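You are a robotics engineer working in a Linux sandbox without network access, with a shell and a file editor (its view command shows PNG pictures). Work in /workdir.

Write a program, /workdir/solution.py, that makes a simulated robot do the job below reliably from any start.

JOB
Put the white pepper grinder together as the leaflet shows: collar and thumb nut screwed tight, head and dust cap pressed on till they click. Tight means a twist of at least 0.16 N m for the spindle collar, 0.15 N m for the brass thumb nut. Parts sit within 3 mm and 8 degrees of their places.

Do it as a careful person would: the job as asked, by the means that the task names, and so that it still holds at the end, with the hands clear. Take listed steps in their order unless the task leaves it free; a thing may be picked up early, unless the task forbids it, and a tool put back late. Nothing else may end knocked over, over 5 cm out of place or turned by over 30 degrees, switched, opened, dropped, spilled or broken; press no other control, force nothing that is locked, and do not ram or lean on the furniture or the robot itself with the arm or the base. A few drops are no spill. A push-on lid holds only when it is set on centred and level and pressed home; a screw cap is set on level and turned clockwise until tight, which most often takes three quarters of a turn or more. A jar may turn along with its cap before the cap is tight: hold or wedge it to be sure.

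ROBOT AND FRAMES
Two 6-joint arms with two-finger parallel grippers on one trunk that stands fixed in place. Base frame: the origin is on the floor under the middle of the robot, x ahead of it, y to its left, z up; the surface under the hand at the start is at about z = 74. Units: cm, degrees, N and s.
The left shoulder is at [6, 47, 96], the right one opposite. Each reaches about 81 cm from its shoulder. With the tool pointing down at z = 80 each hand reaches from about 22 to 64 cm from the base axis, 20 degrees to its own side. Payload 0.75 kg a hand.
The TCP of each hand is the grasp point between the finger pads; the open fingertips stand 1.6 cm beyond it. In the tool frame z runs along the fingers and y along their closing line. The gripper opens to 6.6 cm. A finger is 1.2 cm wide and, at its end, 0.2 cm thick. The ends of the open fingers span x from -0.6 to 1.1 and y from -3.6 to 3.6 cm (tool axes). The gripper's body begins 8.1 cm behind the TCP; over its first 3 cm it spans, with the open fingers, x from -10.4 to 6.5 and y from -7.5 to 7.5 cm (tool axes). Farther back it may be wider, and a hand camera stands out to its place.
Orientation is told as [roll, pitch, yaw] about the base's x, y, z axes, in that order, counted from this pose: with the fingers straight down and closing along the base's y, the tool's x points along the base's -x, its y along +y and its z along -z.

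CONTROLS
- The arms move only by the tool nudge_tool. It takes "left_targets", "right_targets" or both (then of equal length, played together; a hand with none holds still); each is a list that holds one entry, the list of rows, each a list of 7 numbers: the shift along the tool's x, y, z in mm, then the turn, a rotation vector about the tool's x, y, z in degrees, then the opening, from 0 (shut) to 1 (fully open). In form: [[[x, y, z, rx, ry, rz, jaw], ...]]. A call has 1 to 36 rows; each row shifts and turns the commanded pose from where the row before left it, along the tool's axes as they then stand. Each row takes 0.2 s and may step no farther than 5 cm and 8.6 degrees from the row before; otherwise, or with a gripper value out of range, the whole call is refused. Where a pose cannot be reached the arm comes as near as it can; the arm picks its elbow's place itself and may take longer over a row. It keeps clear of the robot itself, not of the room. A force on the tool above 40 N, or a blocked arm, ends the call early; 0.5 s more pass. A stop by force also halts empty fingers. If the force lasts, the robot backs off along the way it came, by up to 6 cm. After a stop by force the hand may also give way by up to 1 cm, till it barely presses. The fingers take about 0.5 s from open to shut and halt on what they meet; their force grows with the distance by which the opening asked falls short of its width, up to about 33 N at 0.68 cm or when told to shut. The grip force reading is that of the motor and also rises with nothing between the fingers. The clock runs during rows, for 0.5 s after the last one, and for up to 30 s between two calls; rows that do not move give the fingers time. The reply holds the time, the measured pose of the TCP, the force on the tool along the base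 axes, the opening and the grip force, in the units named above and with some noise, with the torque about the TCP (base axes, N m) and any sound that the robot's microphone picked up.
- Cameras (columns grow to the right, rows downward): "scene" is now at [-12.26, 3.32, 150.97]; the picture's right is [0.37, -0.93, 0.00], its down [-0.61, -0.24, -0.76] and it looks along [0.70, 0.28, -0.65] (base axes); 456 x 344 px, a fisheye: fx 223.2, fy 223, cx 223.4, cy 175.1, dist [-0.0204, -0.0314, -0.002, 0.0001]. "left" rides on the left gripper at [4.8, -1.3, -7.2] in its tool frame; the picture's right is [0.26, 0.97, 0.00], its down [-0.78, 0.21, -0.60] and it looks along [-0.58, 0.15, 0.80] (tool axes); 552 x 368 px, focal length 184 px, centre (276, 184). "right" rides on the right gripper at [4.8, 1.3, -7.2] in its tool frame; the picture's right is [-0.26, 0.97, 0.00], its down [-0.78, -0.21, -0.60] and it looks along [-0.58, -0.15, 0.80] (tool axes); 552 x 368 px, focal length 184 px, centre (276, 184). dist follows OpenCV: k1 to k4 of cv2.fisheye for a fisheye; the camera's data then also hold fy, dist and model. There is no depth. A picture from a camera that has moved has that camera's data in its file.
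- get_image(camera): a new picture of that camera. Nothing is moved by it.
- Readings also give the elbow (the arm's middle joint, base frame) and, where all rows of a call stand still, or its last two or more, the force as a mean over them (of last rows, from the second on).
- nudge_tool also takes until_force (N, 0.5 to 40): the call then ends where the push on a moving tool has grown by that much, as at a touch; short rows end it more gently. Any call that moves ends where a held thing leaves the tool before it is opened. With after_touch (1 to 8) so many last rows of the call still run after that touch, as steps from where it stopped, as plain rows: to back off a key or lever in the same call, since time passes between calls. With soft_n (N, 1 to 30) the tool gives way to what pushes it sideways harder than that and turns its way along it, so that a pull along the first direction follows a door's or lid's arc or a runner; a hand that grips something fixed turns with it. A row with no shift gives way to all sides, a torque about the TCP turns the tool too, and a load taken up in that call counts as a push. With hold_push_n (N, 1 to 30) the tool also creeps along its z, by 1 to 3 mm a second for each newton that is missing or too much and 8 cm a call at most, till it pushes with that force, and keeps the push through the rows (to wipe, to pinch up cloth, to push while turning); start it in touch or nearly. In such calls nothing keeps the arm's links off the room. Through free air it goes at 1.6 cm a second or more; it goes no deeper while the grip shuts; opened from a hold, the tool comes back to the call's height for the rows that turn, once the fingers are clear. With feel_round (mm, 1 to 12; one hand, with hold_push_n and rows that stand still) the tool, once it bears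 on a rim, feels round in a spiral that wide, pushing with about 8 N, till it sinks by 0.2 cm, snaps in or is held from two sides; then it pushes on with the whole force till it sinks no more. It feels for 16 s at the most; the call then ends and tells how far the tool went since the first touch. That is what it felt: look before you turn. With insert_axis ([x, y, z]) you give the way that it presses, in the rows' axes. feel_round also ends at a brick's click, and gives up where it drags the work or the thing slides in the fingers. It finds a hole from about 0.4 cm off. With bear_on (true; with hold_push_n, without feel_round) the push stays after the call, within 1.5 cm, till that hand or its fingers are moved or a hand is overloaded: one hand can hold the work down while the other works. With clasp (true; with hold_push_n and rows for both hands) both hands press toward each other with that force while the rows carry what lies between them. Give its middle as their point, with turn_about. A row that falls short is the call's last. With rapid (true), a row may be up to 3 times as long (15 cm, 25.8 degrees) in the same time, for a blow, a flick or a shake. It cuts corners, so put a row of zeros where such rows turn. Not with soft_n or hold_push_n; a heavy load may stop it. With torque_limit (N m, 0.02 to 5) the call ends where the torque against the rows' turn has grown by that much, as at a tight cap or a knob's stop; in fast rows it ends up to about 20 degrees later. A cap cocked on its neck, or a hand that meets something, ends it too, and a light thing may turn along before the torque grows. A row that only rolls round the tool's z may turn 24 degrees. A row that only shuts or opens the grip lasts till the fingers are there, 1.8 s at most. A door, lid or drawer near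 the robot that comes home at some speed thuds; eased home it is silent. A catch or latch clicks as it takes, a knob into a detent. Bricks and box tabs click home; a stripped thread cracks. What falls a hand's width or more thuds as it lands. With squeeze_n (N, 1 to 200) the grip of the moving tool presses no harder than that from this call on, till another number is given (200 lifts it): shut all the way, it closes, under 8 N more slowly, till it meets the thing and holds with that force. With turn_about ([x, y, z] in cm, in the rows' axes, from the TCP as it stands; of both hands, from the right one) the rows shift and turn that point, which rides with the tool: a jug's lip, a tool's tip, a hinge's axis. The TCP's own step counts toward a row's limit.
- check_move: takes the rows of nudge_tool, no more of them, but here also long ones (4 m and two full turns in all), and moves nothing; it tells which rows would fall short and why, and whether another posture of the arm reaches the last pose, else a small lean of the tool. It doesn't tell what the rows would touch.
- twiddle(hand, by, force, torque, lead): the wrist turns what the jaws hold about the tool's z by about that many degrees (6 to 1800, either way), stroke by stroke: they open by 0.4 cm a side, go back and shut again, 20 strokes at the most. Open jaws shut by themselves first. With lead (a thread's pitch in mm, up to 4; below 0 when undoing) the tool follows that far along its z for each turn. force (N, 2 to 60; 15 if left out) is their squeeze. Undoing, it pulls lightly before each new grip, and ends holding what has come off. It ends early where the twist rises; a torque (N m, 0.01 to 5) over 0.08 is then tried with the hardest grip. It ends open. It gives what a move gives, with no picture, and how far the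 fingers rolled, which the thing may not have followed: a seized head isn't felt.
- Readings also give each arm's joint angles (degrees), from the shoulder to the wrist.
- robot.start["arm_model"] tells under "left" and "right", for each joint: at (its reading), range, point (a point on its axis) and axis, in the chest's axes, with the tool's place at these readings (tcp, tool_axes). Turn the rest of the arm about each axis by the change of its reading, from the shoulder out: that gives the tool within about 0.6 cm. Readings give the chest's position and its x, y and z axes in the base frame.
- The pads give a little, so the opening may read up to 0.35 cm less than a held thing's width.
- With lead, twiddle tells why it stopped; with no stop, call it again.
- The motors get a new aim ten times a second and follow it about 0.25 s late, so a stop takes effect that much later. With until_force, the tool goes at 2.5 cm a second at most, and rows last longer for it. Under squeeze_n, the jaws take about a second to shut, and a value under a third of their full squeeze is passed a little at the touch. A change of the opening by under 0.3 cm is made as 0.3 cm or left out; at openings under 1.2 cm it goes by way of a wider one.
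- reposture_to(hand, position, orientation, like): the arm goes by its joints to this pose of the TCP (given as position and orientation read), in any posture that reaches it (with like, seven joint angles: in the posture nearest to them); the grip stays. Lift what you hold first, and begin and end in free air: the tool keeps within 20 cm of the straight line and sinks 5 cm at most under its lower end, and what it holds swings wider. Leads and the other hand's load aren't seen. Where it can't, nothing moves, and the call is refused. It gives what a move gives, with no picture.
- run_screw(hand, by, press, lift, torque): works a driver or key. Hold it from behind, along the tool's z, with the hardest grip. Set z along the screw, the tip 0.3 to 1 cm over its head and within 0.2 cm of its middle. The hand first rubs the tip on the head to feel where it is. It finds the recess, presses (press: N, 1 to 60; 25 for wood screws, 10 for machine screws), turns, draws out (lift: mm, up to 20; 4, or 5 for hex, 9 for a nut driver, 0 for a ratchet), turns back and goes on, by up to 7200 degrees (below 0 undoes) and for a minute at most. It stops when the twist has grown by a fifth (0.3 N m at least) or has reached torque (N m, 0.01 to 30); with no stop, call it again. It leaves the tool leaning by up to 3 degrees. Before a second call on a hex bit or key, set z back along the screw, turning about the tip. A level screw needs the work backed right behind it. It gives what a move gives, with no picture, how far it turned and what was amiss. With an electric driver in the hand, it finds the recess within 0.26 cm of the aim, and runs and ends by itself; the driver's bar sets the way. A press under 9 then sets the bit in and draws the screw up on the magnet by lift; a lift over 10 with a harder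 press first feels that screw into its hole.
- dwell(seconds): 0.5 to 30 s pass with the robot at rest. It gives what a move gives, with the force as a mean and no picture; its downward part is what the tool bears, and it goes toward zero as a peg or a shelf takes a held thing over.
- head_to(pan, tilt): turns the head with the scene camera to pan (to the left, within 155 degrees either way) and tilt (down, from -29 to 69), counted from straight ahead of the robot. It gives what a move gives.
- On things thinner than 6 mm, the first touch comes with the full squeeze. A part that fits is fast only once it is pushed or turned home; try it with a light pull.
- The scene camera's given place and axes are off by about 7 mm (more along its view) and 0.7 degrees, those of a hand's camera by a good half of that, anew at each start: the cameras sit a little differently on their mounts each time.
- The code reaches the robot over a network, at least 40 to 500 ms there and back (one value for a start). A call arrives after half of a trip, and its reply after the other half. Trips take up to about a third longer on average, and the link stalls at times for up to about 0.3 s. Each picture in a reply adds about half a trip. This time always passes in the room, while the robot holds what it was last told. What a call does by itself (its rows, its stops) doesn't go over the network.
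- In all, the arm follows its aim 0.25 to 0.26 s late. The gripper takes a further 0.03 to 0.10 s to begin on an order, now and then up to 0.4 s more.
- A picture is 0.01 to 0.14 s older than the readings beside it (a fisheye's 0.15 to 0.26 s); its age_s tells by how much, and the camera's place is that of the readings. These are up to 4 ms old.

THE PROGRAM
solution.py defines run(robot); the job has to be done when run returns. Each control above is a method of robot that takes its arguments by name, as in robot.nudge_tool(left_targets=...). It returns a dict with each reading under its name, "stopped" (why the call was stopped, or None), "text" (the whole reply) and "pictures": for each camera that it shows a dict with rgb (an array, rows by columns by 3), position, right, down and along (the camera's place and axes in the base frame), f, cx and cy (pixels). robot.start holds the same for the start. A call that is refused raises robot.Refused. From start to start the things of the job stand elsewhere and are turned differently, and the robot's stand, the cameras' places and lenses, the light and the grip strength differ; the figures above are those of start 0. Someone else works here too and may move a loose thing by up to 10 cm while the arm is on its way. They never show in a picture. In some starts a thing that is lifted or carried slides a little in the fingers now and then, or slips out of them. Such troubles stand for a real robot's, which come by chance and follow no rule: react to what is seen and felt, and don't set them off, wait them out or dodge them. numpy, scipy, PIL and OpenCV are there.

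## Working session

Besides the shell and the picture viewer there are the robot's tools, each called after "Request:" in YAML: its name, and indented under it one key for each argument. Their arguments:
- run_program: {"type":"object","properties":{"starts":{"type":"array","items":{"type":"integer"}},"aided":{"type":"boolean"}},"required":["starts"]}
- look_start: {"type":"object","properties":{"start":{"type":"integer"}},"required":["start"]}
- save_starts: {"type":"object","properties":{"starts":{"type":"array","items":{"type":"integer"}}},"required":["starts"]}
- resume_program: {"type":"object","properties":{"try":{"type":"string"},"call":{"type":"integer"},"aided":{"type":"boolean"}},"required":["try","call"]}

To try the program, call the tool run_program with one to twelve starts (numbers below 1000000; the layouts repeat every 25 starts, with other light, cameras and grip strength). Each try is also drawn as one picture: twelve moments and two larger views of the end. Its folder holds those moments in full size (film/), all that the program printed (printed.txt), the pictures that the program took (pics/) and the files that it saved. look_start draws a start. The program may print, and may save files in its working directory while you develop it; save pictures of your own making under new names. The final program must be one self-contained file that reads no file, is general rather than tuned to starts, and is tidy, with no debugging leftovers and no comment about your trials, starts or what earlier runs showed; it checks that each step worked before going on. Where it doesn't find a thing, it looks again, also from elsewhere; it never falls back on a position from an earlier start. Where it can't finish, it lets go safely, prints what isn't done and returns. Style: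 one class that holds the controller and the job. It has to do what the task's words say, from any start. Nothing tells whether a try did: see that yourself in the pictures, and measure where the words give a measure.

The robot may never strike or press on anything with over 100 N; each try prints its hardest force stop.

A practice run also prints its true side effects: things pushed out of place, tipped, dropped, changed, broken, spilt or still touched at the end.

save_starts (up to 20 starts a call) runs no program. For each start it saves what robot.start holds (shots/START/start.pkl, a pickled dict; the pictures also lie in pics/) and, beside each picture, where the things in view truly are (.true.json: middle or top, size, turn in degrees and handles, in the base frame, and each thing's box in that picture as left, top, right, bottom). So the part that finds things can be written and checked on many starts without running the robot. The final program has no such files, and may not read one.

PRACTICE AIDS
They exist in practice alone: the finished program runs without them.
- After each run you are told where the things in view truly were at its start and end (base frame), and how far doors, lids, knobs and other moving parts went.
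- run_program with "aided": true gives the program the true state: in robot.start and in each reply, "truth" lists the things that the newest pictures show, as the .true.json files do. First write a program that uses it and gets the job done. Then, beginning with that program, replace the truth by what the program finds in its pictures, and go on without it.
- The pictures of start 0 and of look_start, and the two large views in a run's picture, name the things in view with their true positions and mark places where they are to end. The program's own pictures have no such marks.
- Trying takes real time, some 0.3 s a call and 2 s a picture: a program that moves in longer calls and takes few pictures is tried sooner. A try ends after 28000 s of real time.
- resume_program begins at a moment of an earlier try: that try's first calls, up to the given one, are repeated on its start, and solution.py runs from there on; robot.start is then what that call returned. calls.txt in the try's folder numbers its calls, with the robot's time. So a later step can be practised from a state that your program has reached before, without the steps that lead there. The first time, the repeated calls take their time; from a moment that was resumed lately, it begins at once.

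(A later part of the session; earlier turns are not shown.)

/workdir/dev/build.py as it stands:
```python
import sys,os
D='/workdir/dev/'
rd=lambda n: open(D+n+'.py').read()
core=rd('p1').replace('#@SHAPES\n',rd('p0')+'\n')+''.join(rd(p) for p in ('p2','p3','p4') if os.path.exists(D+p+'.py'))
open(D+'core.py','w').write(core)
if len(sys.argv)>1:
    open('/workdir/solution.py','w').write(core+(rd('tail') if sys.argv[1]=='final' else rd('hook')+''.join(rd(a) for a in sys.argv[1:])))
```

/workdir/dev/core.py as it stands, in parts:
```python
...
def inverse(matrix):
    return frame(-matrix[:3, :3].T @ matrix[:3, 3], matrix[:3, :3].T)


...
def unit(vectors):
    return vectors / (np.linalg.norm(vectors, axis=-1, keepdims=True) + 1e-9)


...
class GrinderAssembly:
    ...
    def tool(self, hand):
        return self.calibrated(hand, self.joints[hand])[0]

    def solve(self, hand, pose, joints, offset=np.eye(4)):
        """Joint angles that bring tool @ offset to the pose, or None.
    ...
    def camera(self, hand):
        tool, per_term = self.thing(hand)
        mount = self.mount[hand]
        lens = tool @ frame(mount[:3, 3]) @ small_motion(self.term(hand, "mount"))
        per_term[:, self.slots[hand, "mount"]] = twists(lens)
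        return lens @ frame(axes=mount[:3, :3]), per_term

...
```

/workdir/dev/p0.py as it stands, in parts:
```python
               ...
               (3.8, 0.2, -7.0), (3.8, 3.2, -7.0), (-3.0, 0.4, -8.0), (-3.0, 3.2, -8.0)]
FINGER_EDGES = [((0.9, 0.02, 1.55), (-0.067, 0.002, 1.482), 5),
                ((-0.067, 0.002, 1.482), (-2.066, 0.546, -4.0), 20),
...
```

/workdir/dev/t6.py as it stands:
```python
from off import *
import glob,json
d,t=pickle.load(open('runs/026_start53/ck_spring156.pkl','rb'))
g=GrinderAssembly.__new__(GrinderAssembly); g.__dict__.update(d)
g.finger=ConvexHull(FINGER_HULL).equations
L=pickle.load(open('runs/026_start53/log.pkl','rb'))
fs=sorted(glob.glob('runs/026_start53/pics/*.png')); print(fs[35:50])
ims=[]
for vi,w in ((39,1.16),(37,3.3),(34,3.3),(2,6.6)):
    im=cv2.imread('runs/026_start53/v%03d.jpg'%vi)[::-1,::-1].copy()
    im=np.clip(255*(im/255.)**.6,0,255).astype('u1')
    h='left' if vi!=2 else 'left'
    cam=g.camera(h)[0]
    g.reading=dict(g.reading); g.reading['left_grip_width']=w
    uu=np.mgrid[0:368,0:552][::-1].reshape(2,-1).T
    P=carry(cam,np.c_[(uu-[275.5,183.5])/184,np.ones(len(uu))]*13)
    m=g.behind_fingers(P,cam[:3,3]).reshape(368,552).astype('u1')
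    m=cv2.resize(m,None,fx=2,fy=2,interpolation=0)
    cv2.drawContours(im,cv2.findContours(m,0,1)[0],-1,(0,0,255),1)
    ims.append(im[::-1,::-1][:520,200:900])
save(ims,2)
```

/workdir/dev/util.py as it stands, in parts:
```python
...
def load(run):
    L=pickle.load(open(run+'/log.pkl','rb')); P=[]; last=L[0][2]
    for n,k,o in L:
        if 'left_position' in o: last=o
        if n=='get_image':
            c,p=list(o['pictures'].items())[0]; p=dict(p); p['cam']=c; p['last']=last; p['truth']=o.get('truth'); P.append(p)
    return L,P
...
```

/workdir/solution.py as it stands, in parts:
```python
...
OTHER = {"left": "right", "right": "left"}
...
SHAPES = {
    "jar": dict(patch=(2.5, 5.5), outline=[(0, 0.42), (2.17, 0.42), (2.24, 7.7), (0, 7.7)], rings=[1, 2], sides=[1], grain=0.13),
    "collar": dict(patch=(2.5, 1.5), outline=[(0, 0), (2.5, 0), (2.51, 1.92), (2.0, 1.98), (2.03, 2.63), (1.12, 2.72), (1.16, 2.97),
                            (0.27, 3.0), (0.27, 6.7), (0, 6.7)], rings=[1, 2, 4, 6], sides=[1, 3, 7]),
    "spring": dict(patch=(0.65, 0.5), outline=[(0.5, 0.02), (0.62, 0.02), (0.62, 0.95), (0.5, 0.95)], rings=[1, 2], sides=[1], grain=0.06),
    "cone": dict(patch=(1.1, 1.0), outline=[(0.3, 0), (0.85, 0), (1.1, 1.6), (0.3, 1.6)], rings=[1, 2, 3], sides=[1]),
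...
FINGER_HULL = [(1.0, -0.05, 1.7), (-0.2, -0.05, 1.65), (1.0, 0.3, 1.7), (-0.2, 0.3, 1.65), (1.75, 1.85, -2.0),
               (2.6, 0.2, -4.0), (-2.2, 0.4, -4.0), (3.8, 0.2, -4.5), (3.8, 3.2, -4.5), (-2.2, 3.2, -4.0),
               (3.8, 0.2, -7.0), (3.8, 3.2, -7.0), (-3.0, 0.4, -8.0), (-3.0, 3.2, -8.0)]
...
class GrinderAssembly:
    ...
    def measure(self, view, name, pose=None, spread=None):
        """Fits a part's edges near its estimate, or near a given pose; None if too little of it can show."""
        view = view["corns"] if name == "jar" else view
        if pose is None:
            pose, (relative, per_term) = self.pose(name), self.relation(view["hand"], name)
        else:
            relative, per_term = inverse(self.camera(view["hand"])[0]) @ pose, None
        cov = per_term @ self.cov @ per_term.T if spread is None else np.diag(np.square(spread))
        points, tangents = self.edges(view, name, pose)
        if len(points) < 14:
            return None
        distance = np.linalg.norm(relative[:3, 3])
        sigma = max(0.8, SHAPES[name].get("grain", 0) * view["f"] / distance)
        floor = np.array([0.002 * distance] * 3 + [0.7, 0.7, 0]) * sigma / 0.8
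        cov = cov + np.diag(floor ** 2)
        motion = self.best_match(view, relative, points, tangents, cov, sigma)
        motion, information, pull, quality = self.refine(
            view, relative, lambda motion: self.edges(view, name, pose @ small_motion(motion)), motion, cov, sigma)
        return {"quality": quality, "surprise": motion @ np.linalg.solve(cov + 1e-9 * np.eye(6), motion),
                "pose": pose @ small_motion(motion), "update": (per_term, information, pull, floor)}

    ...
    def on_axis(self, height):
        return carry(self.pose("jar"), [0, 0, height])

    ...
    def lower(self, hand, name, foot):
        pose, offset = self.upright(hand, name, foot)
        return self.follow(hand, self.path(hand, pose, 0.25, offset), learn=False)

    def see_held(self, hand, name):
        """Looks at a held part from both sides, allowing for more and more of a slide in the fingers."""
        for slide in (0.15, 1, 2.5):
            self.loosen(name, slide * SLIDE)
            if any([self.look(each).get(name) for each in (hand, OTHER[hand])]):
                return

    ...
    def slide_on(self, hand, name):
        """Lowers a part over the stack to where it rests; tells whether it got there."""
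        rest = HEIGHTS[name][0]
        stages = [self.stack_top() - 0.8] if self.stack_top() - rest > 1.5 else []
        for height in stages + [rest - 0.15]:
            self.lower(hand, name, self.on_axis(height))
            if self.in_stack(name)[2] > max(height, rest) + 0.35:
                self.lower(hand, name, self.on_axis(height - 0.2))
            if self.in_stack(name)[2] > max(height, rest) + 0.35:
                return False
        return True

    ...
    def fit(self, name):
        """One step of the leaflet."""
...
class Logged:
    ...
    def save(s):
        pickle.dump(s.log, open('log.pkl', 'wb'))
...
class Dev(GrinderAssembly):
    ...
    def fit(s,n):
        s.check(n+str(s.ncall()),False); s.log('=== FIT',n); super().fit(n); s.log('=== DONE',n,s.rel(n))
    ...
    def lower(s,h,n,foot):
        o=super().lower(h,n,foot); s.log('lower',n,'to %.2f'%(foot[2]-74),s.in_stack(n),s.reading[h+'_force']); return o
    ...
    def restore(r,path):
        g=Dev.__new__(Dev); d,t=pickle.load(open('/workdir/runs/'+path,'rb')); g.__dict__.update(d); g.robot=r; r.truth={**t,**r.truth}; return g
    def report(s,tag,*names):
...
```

View /tmp/m.png

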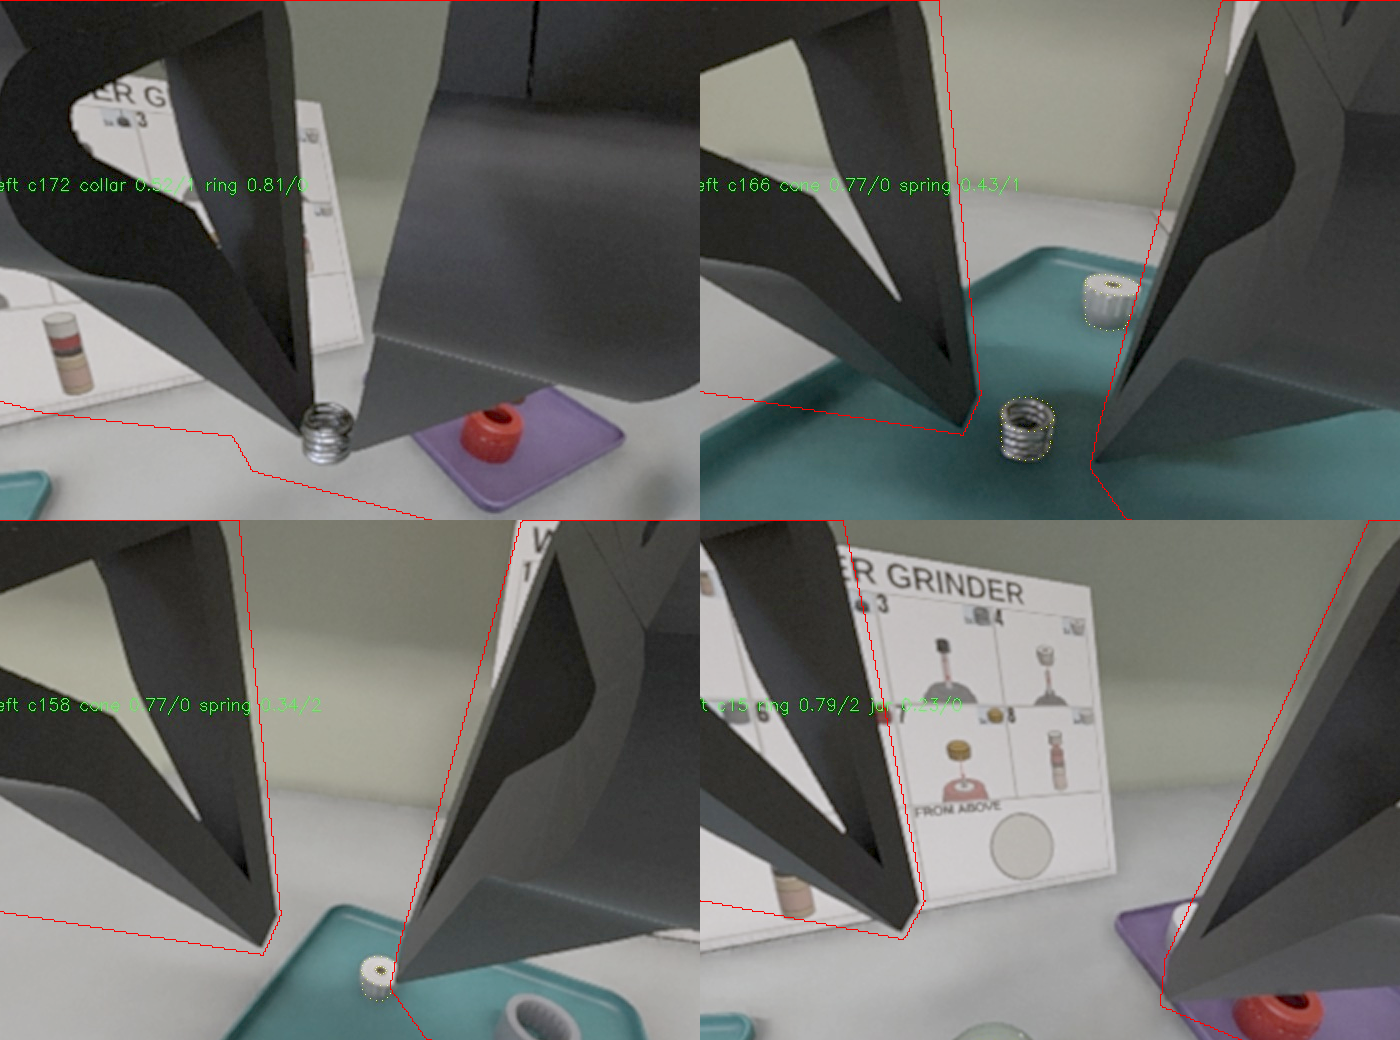

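```bash
cd /workdir; cat > dev/t7.py <<'E'
from off import *
d,t=pickle.load(open('runs/026_start53/ck_spring156.pkl','rb'))
g=GrinderAssembly.__new__(GrinderAssembly); g.__dict__.update(d)
C=inverse(g.tool('left'))@g.camera('left')[0]; print(C[:3,3])
def ray(x,y,w,sg):
    u=np.array([(1103-(x+200))/2-.25,(735-y)/2-.25]); r=C[:3,:3]@np.r_[(u-[275.5,183.5])/184,1]
    m=np.array([1,sg,1]); return C[:3,3]*m-[0,w/2,0],unit(r*m)
def tri(*obs):
    A=0;b=0
    for o in obs:
        p,r=ray(*o); M=np.eye(3)-np.outer(r,r); A=A+M;b=b+M@p
    X=np.linalg.solve(A,b); return X,[np.linalg.norm(np.cross(X-ray(*o)[0],ray(*o)[1])) for o in obs]
print('crease inner',tri((375,330,1.16,-1),(485,362,3.3,-1),(650,398,6.6,-1)))
print('crease inner2',tri((375,330,1.16,-1),(485,362,3.3,-1)))
print('top inner',tri((437,92,1.16,-1),(645,112,3.3,-1)))
print('crease outer',tri((560,392,1.16,-1),(105,300,1.16,1)))
print('tip',tri((355,450,1.16,-1),(398,462,3.3,-1),(470,480,6.6,-1)))
E
python dev/t7.py
```

```text
[ 4.46 -1.58 -6.69]
crease inner (array([ 1.87,  0.59, -3.75]), [np.float64(0.07864411036090868), np.float64(0.06895544235693486), np.float64(0.05688744294773191)])
crease inner2 (array([ 2.09,  0.59, -4.03]), [np.float64(0.04440278108164176), np.float64(0.044402781083989616)])
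top inner (array([ 1.95,  0.82, -5.97]), [np.float64(0.00042164242087571775), np.float64(0.0004216424209218908)])
crease outer (array([ 1.01,  3.09, -2.37]), [np.float64(0.035008330932971045), np.float64(0.03500833093462432)])
tip (array([0.86, 0.14, 1.55]), [np.float64(0.014255053490016158), np.float64(0.015676685283827263), np.float64(0.004807128770713465)])
```

```bash
cd /workdir; python - <<'E'
import re
s=open('dev/p0.py').read()
a=s.index('FINGER_HULL'); b=s.index('FINGER_EDGES')
s=s[:a]+'''FINGER_HULL = [(0.92, 0.0, 1.62), (-0.15, -0.03, 1.58), (0.92, 0.2, 1.65), (-0.15, 0.25, 1.6),
               (2.1, 0.53, -3.9), (2.1, 2.7, -3.8), (-2.2, 0.5, -4.0), (-2.2, 3.0, -4.0),
               (2.1, 0.8, -8.0), (2.1, 3.2, -8.0), (-3.0, 0.8, -8.0), (-3.0, 3.2, -8.0)]
'''+s[b:]
open('dev/p0.py','w').write(s)
E
python dev/t6.py >/dev/null
```

```text
(no output)
```

View /tmp/m.png

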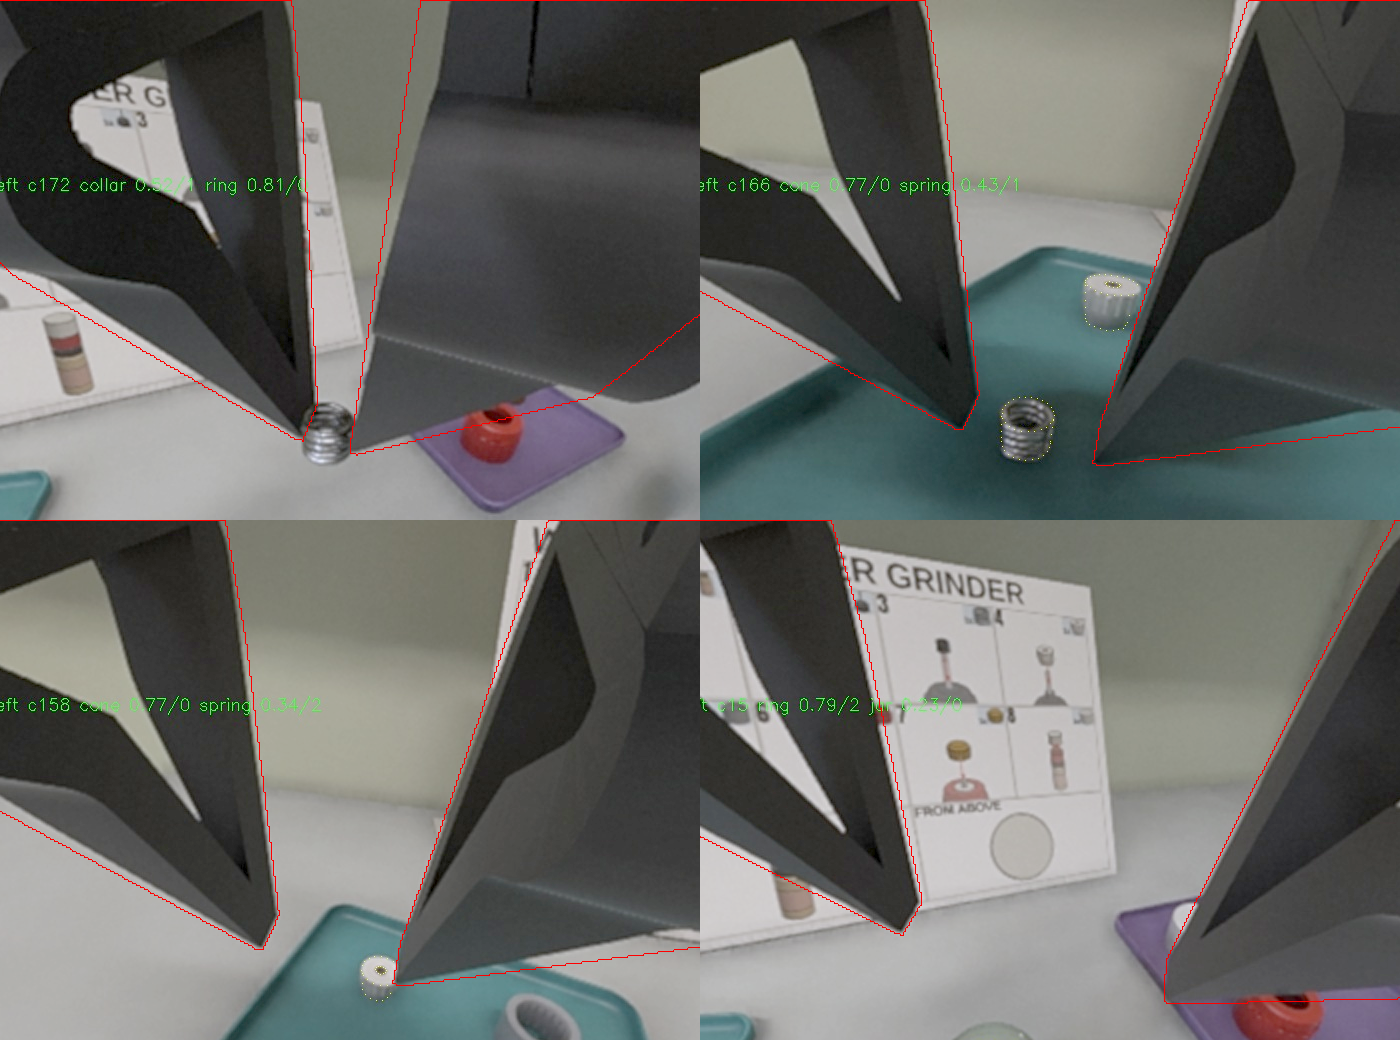

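```bash
cd /workdir; python - <<'E'
def sub(f,a,b,n=1):
    s=open('dev/%s.py'%f).read(); assert s.count(a)>=1,(f,a); open('dev/%s.py'%f,'w').write(s.replace(a,b) if n==0 else s.replace(a,b,n))
sub('p0','(2.1, 2.7, -3.8)','(2.15, 2.9, -3.9)')
sub('p0','rings=[1, 2, 4, 6], sides=[1, 3, 7]','rings=[1, 2, 4, 6, 8], sides=[1, 3, 7]')
sub('p2','if len(points) < 14:','if len(points) < (30 if self.parent.get(name) == OTHER[view["hand"]] else 14):')
sub('p4','''                self.lower(hand, name, self.on_axis(height - 0.2))
            if self.in_stack''','''                self.lower(hand, name, self.on_axis(height - 0.2))
                self.see_held(hand, name)
            if self.in_stack''')
sub('hook',"g.robot=r; r.truth","g.robot=r; g.finger=ConvexHull(FINGER_HULL).equations; r.truth")
E
cat > dev/sub.py <<'E'
def sub(f,a,b,n=1):
    p='/workdir/dev/%s.py'%f; s=open(p).read(); assert s.count(a)>=1,(f,a); open(p,'w').write(s.replace(a,b) if n==0 else s.replace(a,b,n))
E
cat > dev/res.py <<'E'
def run(robot):
    r = Logged(robot); g = Dev.restore(r,CK)
    try:
        for n in SHAPES:
            if n not in g.done:
                g.fit(n); g.done.append(n)
    finally:
        r.log=[(n,k,{a:b for a,b in o.items() if a!='pictures'}) for i,(n,k,o) in enumerate(r.log)]; r.save()
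        print(*getattr(g,'notes',[]),'grip',max(o.get('left_grip_force',0) for _,_,o in r.log))
E
python dev/build.py res; echo "CK='026_start53/ck_spring156.pkl'" >> solution.py
```

```text
(no output)
```

Request:
resume_program:
  try: "026_start53"
  call: 156
  aided: true

```text
start 53: the program ran to its end; ended at 1083 s after 366 calls; force stops 0; side effects: none; picture: runs/027_start53/film.png
truly, at the start (base frame, cm): white pepper jar middle [50.1, 9.2, 78.8], turned 85.0 degrees; cone burr middle [61.9, 36.1, 75.2], turned 72.0 degrees; ring burr middle [59.3, 28.0, 75.5], turned 72.0 degrees; spindle collar middle [51.7, 30.4, 77.7], turned 72.0 degrees; grinder head middle [50.5, -12.4, 76.2], turned 88.0 degrees; brass thumb nut middle [54.1, -21.0, 75.1], turned 88.0 degrees; dust cap middle [58.9, -12.7, 75.9], turned 88.0 degrees; purple tray middle [54.3, -16.5, 74.7], turned -92.0 degrees; teal tray middle [56.7, 33.0, 74.7], turned -108.0 degrees
truly, at the end (base frame, cm): white pepper jar middle [34.3, -0.8, 78.8], turned 59.0 degrees; spindle collar middle [34.3, -0.8, 85.7], turned 15.0 degrees; grinder head middle [34.3, -0.8, 86.1], turned 104.0 degrees; dust cap middle [34.3, -0.8, 88.5], turned 113.0 degrees; purple tray middle [54.2, -16.6, 74.7], turned -92.0 degrees; teal tray middle [56.7, 33.0, 74.7], turned -108.0 degrees
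collar:0.29 head:snap3 nut:0.28 cap:snap2 grip 26.6
```

```bash
cd /workdir; grep -v ' look ' runs/027_start53/trace.txt | cut -c1-230
```

```text
c156 === FIT spring
c156 grip ('left', 'spring') [-9.64 20.  ]
c165 take left spring True 1.16 26.1 [53.8  38.78 74.4 ] (array([54.3, 38.4, 74.4]), 0)
c191 aligned spring [ 0.04 -0.02 15.5 ] (array([ 0.1, -0.1, 15.4]), 6, 'jar', array([33.9, -0.8, 74. ]), 0)
c192 lower spring to 14.19 [-0.06  0.   14.22] [2.1, -4.5, 5.1]
c193 lower spring to 11.17 [ 0.26 -0.07 11.57] [3.4, -4.6, 7.5]
c198 place spring 11.33 [ 0.04  0.   11.5 ] (array([ 0.1,  0. , 11.4]), 0, 'jar', array([33.9, -0.8, 74. ]), 0)
c199 === DONE spring (array([ 0.1,  0. , 11.4]), 0, 'jar', array([33.9, -0.8, 74. ]), 0)
c199 === FIT cone
c199 grip ('left', 'cone') [-10.77  20.  ]
c212 take left cone True 2.04 26.0 [61.38 36.41 74.4 ] (array([62.1, 36. , 74.5]), 0)
c231 aligned cone [-0.05 -0.06 15.42] (array([ 0. , -0.1, 15.3]), 1, 'jar', array([33.9, -0.8, 74. ]), 0)
c232 lower cone to 14.19 [ 0.01 -0.05 14.3 ] [2.1, -4.4, 4.9]
c233 lower cone to 12.22 [ 0.02  0.05 12.53] [2.3, -3.9, 7.5]
c238 place cone 12.38 [ 0.    0.   12.49] (array([ 0. ,  0. , 12.4]), 0, 'jar', array([33.9, -0.8, 74. ]), 0)
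c239 === DONE cone (array([ 0. ,  0. , 12.4]), 0, 'jar', array([33.9, -0.8, 74. ]), 0)
c239 === FIT ring
c239 grip ('left', 'ring') [-19.46  20.  ]
c243 take left ring False 5.54 0.0 [58.82 28.33 74.39] (array([50.5, 30.4, 74.4]), 0)
c247 spot ring 0.05 [74.82 28.36 74.  ] (array([50.5, 30.4, 74.4]), 0)
c249 spot ring 0.43 [50.02 30.72 74.4 ] (array([50.5, 30.4, 74.4]), 0)
c249 grip ('left', 'ring') [-20.32  20.  ]
c259 take left ring True 3.39 26.3 [49.93 30.67 74.4 ] (array([50.5, 30.3, 74.4]), 0)
c274 aligned ring [-0.06 -0.02 15.51] (array([ 0. ,  0. , 15.4]), 0, 'jar', array([33.9, -0.8, 74. ]), 0)
c275 lower ring to 14.20 [ 0.13  0.07 14.45] [2.0, -3.8, 5.0]
c276 lower ring to 10.93 [ 0.13 -0.01 11.35] [2.5, -3.8, 7.3]
c281 place ring 11.08 [ 0.   -0.02 11.22] (array([ 0.1,  0. , 11.1]), 0, 'jar', array([33.9, -0.8, 74. ]), 0)
c282 === DONE ring (array([ 0.1,  0. , 11.1]), 0, 'jar', array([33.9, -0.8, 74. ]), 0)
c282 === FIT head
c282 grip ('right', 'head') [38.51 20.  ]
c291 take right head True 4.89 25.8 [ 49.85 -12.02  74.38] (array([ 50.4, -12.3,  74.4]), 0)
c312 aligned head [ 0.07  0.01 15.44] (array([ 0.1,  0. , 15.3]), 2, 'jar', array([33.9, -0.8, 74. ]), 0)
c313 lower head to 14.19 [-0.09  0.05 14.27] [0.4, 2.0, 4.1]
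c314 lower head to 10.64 [ 0.15  0.13 11.01] [-0.5, 1.2, 7.9]
c317 EVENT nudge_tool ['right_targets'] ['heard: snap'] [-1.2, 1.4, 1.3] [0.8, -0.2, 18.9]
c317 snap head True 3 [-0.21 -0.44 10.35] [0.8, -0.2, 18.9]
c322 place head 10.28 [-0.03 -0.   10.35] (array([ 0. ,  0. , 10.3]), 0, 'jar', array([34.1, -0.8, 74. ]), 0)
c323 === DONE head (array([ 0. ,  0. , 10.3]), 0, 'jar', array([34.1, -0.8, 74. ]), 0)
c323 === FIT nut
c323 grip ('right', 'nut') [28.95 20.  ]
c335 take right nut True 2.27 26.0 [ 53.53 -20.78  74.41] (array([ 54.1, -21.1,  74.4]), 0)
c355 aligned nut [-0.04  0.03 15.42] (array([ 0. ,  0.1, 15.3]), 3, 'jar', array([34.1, -0.8, 74. ]), 0)
c356 lower nut to 14.44 [-0.04  0.01 14.62] [-3.1, -1.5, 6.3]
c361 place nut 14.58 [-0.01  0.01 14.67] (array([ 0. ,  0. , 14.6]), 0, 'jar', array([34.1, -0.6, 74. ]), 0)
c370 stroke nut [-0.01  0.04 14.68] (array([ 0. , -0.1, 14.6]), 0, 'jar', array([34.1, -0.6, 74. ]), 0) 68.0
c373 stroke nut [-0.01  0.05 14.71] (array([ 0. ,  0. , 14.6]), 0, 'jar', array([34.1, -0.7, 74. ]), 0) 68.0
c385 stroke nut [-0.01  0.05 14.67] (array([ 0. ,  0. , 14.6]), 0, 'jar', array([34.2, -0.7, 74. ]), 0) 135.0
c399 stroke nut [ 0.    0.05 14.61] (array([ 0. ,  0. , 14.5]), 0, 'jar', array([34.2, -0.7, 74. ]), 0) -143.0
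c410 stroke nut [ 0.01  0.05 14.55] (array([ 0. ,  0. , 14.4]), 0, 'jar', array([34.2, -0.7, 74. ]), 0) -73.0
c424 stroke nut [ 0.02  0.04 14.45] (array([ 0. ,  0. , 14.3]), 0, 'jar', array([34.2, -0.7, 74. ]), 0) -3.0
c435 stroke nut [ 0.02  0.04 14.39] (array([ 0. ,  0. , 14.2]), 0, 'jar', array([34.2, -0.7, 74. ]), 0) 68.0
c446 stroke nut [ 0.02  0.04 14.31] (array([ 0. ,  0. , 14.2]), 0, 'jar', array([34.2, -0.7, 74. ]), 0) 133.0
c460 stroke nut [ 0.03  0.04 14.25] (array([ 0. ,  0. , 14.1]), 0, 'jar', array([34.2, -0.7, 74. ]), 0) -156.0
c467 EVENT nudge_tool ['right_targets'] ['stopped in row 24 (right hand): the torque grew by the amount asked; the commanded pose is now the measured one'] [0.1, 0.4, 2.2] [1.6, 3.7, 2.0]
c472 tighten nut idle 0.04 peak 0.28 [(0.23, -0.05, 2.18), (0.21, -0.22, 2.18), (0.28, -0.15, 2.18), (0.31, -0.12, 2.18), (0.35, -0.19, 2.2)]
c481 place nut 13.98 [ 0.02  0.04 14.  ] (array([ 0.,  0., 14.]), 0, 'jar', array([34.3, -0.7, 74. ]), 0)
c482 === DONE nut (array([ 0.,  0., 14.]), 0, 'jar', array([34.3, -0.7, 74. ]), 0)
c482 === FIT cap
c482 grip ('right', 'cap') [33.47 20.  ]
c496 take right cap True 5.1 25.9 [ 58.31 -12.35  74.39] (array([ 58.8, -12.7,  74.4]), 0)
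c512 aligned cap [-0.06  0.05 15.99] (array([-0.1,  0. , 15.9]), 2, 'jar', array([34.3, -0.7, 74. ]), 0)
c513 lower cap to 14.76 [-0.07 -0.12 14.64] [0.9, 2.6, 5.2]
c514 lower cap to 12.96 [-0.04 -0.07 13.07] [1.2, 1.8, 7.2]
c516 EVENT nudge_tool ['right_targets'] ['heard: snap'] [-1.1, 1.3, 1.7] [-0.2, -0.6, 15.0]
c516 snap cap True 2 [-0.22 -0.36 12.9 ] [-0.2, -0.6, 15.0]
c521 place cap 12.88 [ 0.04  0.06 12.86] (array([ 0.,  0., 13.]), 0, 'jar', array([34.3, -0.8, 74. ]), 0)
c522 === DONE cap (array([ 0.,  0., 13.]), 0, 'jar', array([34.3, -0.8, 74. ]), 0)
```

View /workdir/runs/027_start53/film.png

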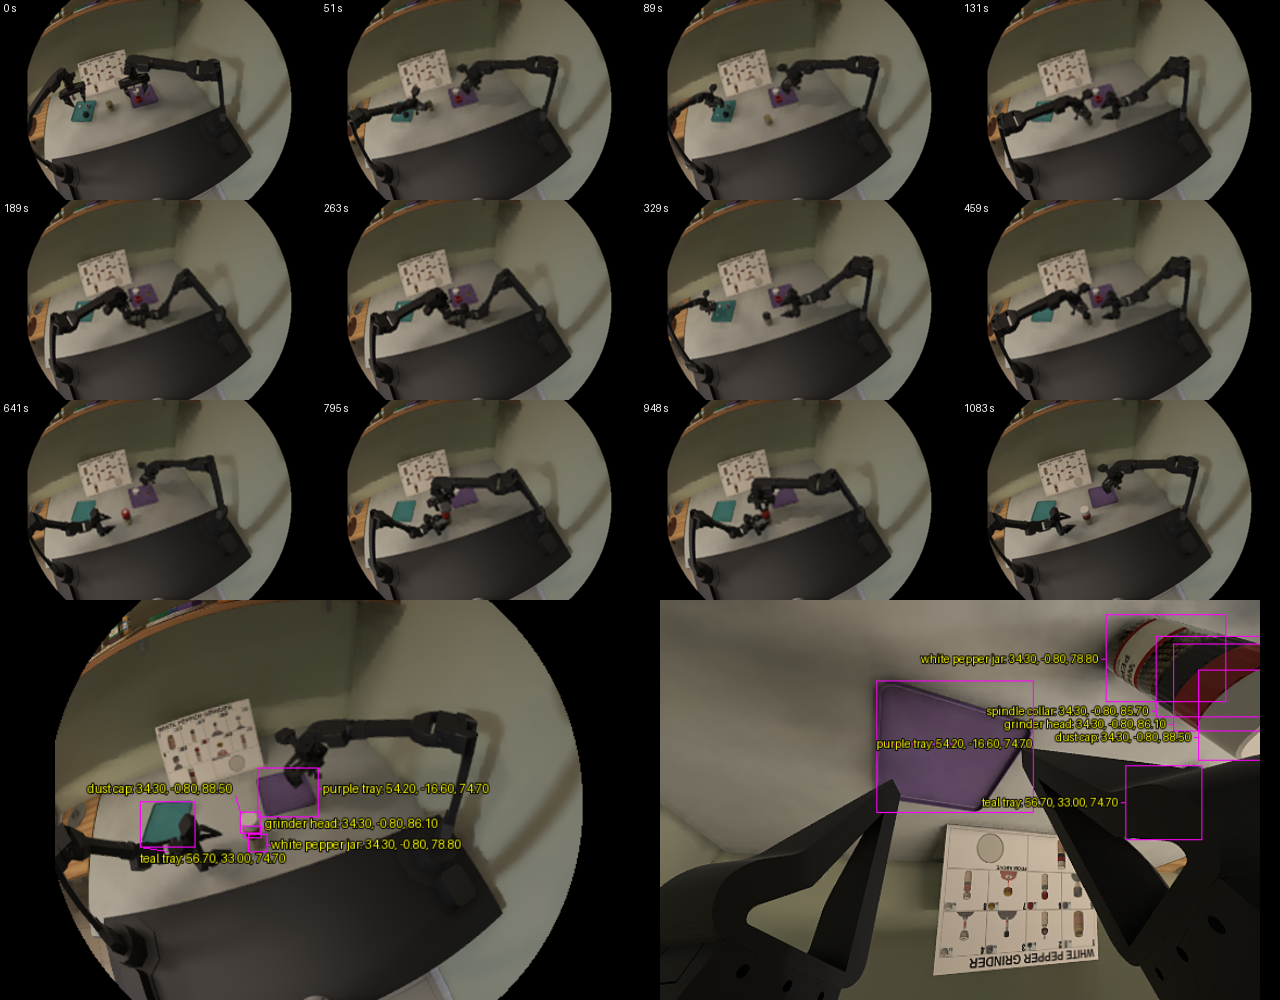

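```bash
cd /workdir; python dev/build.py full
```

```text
(no output)
```

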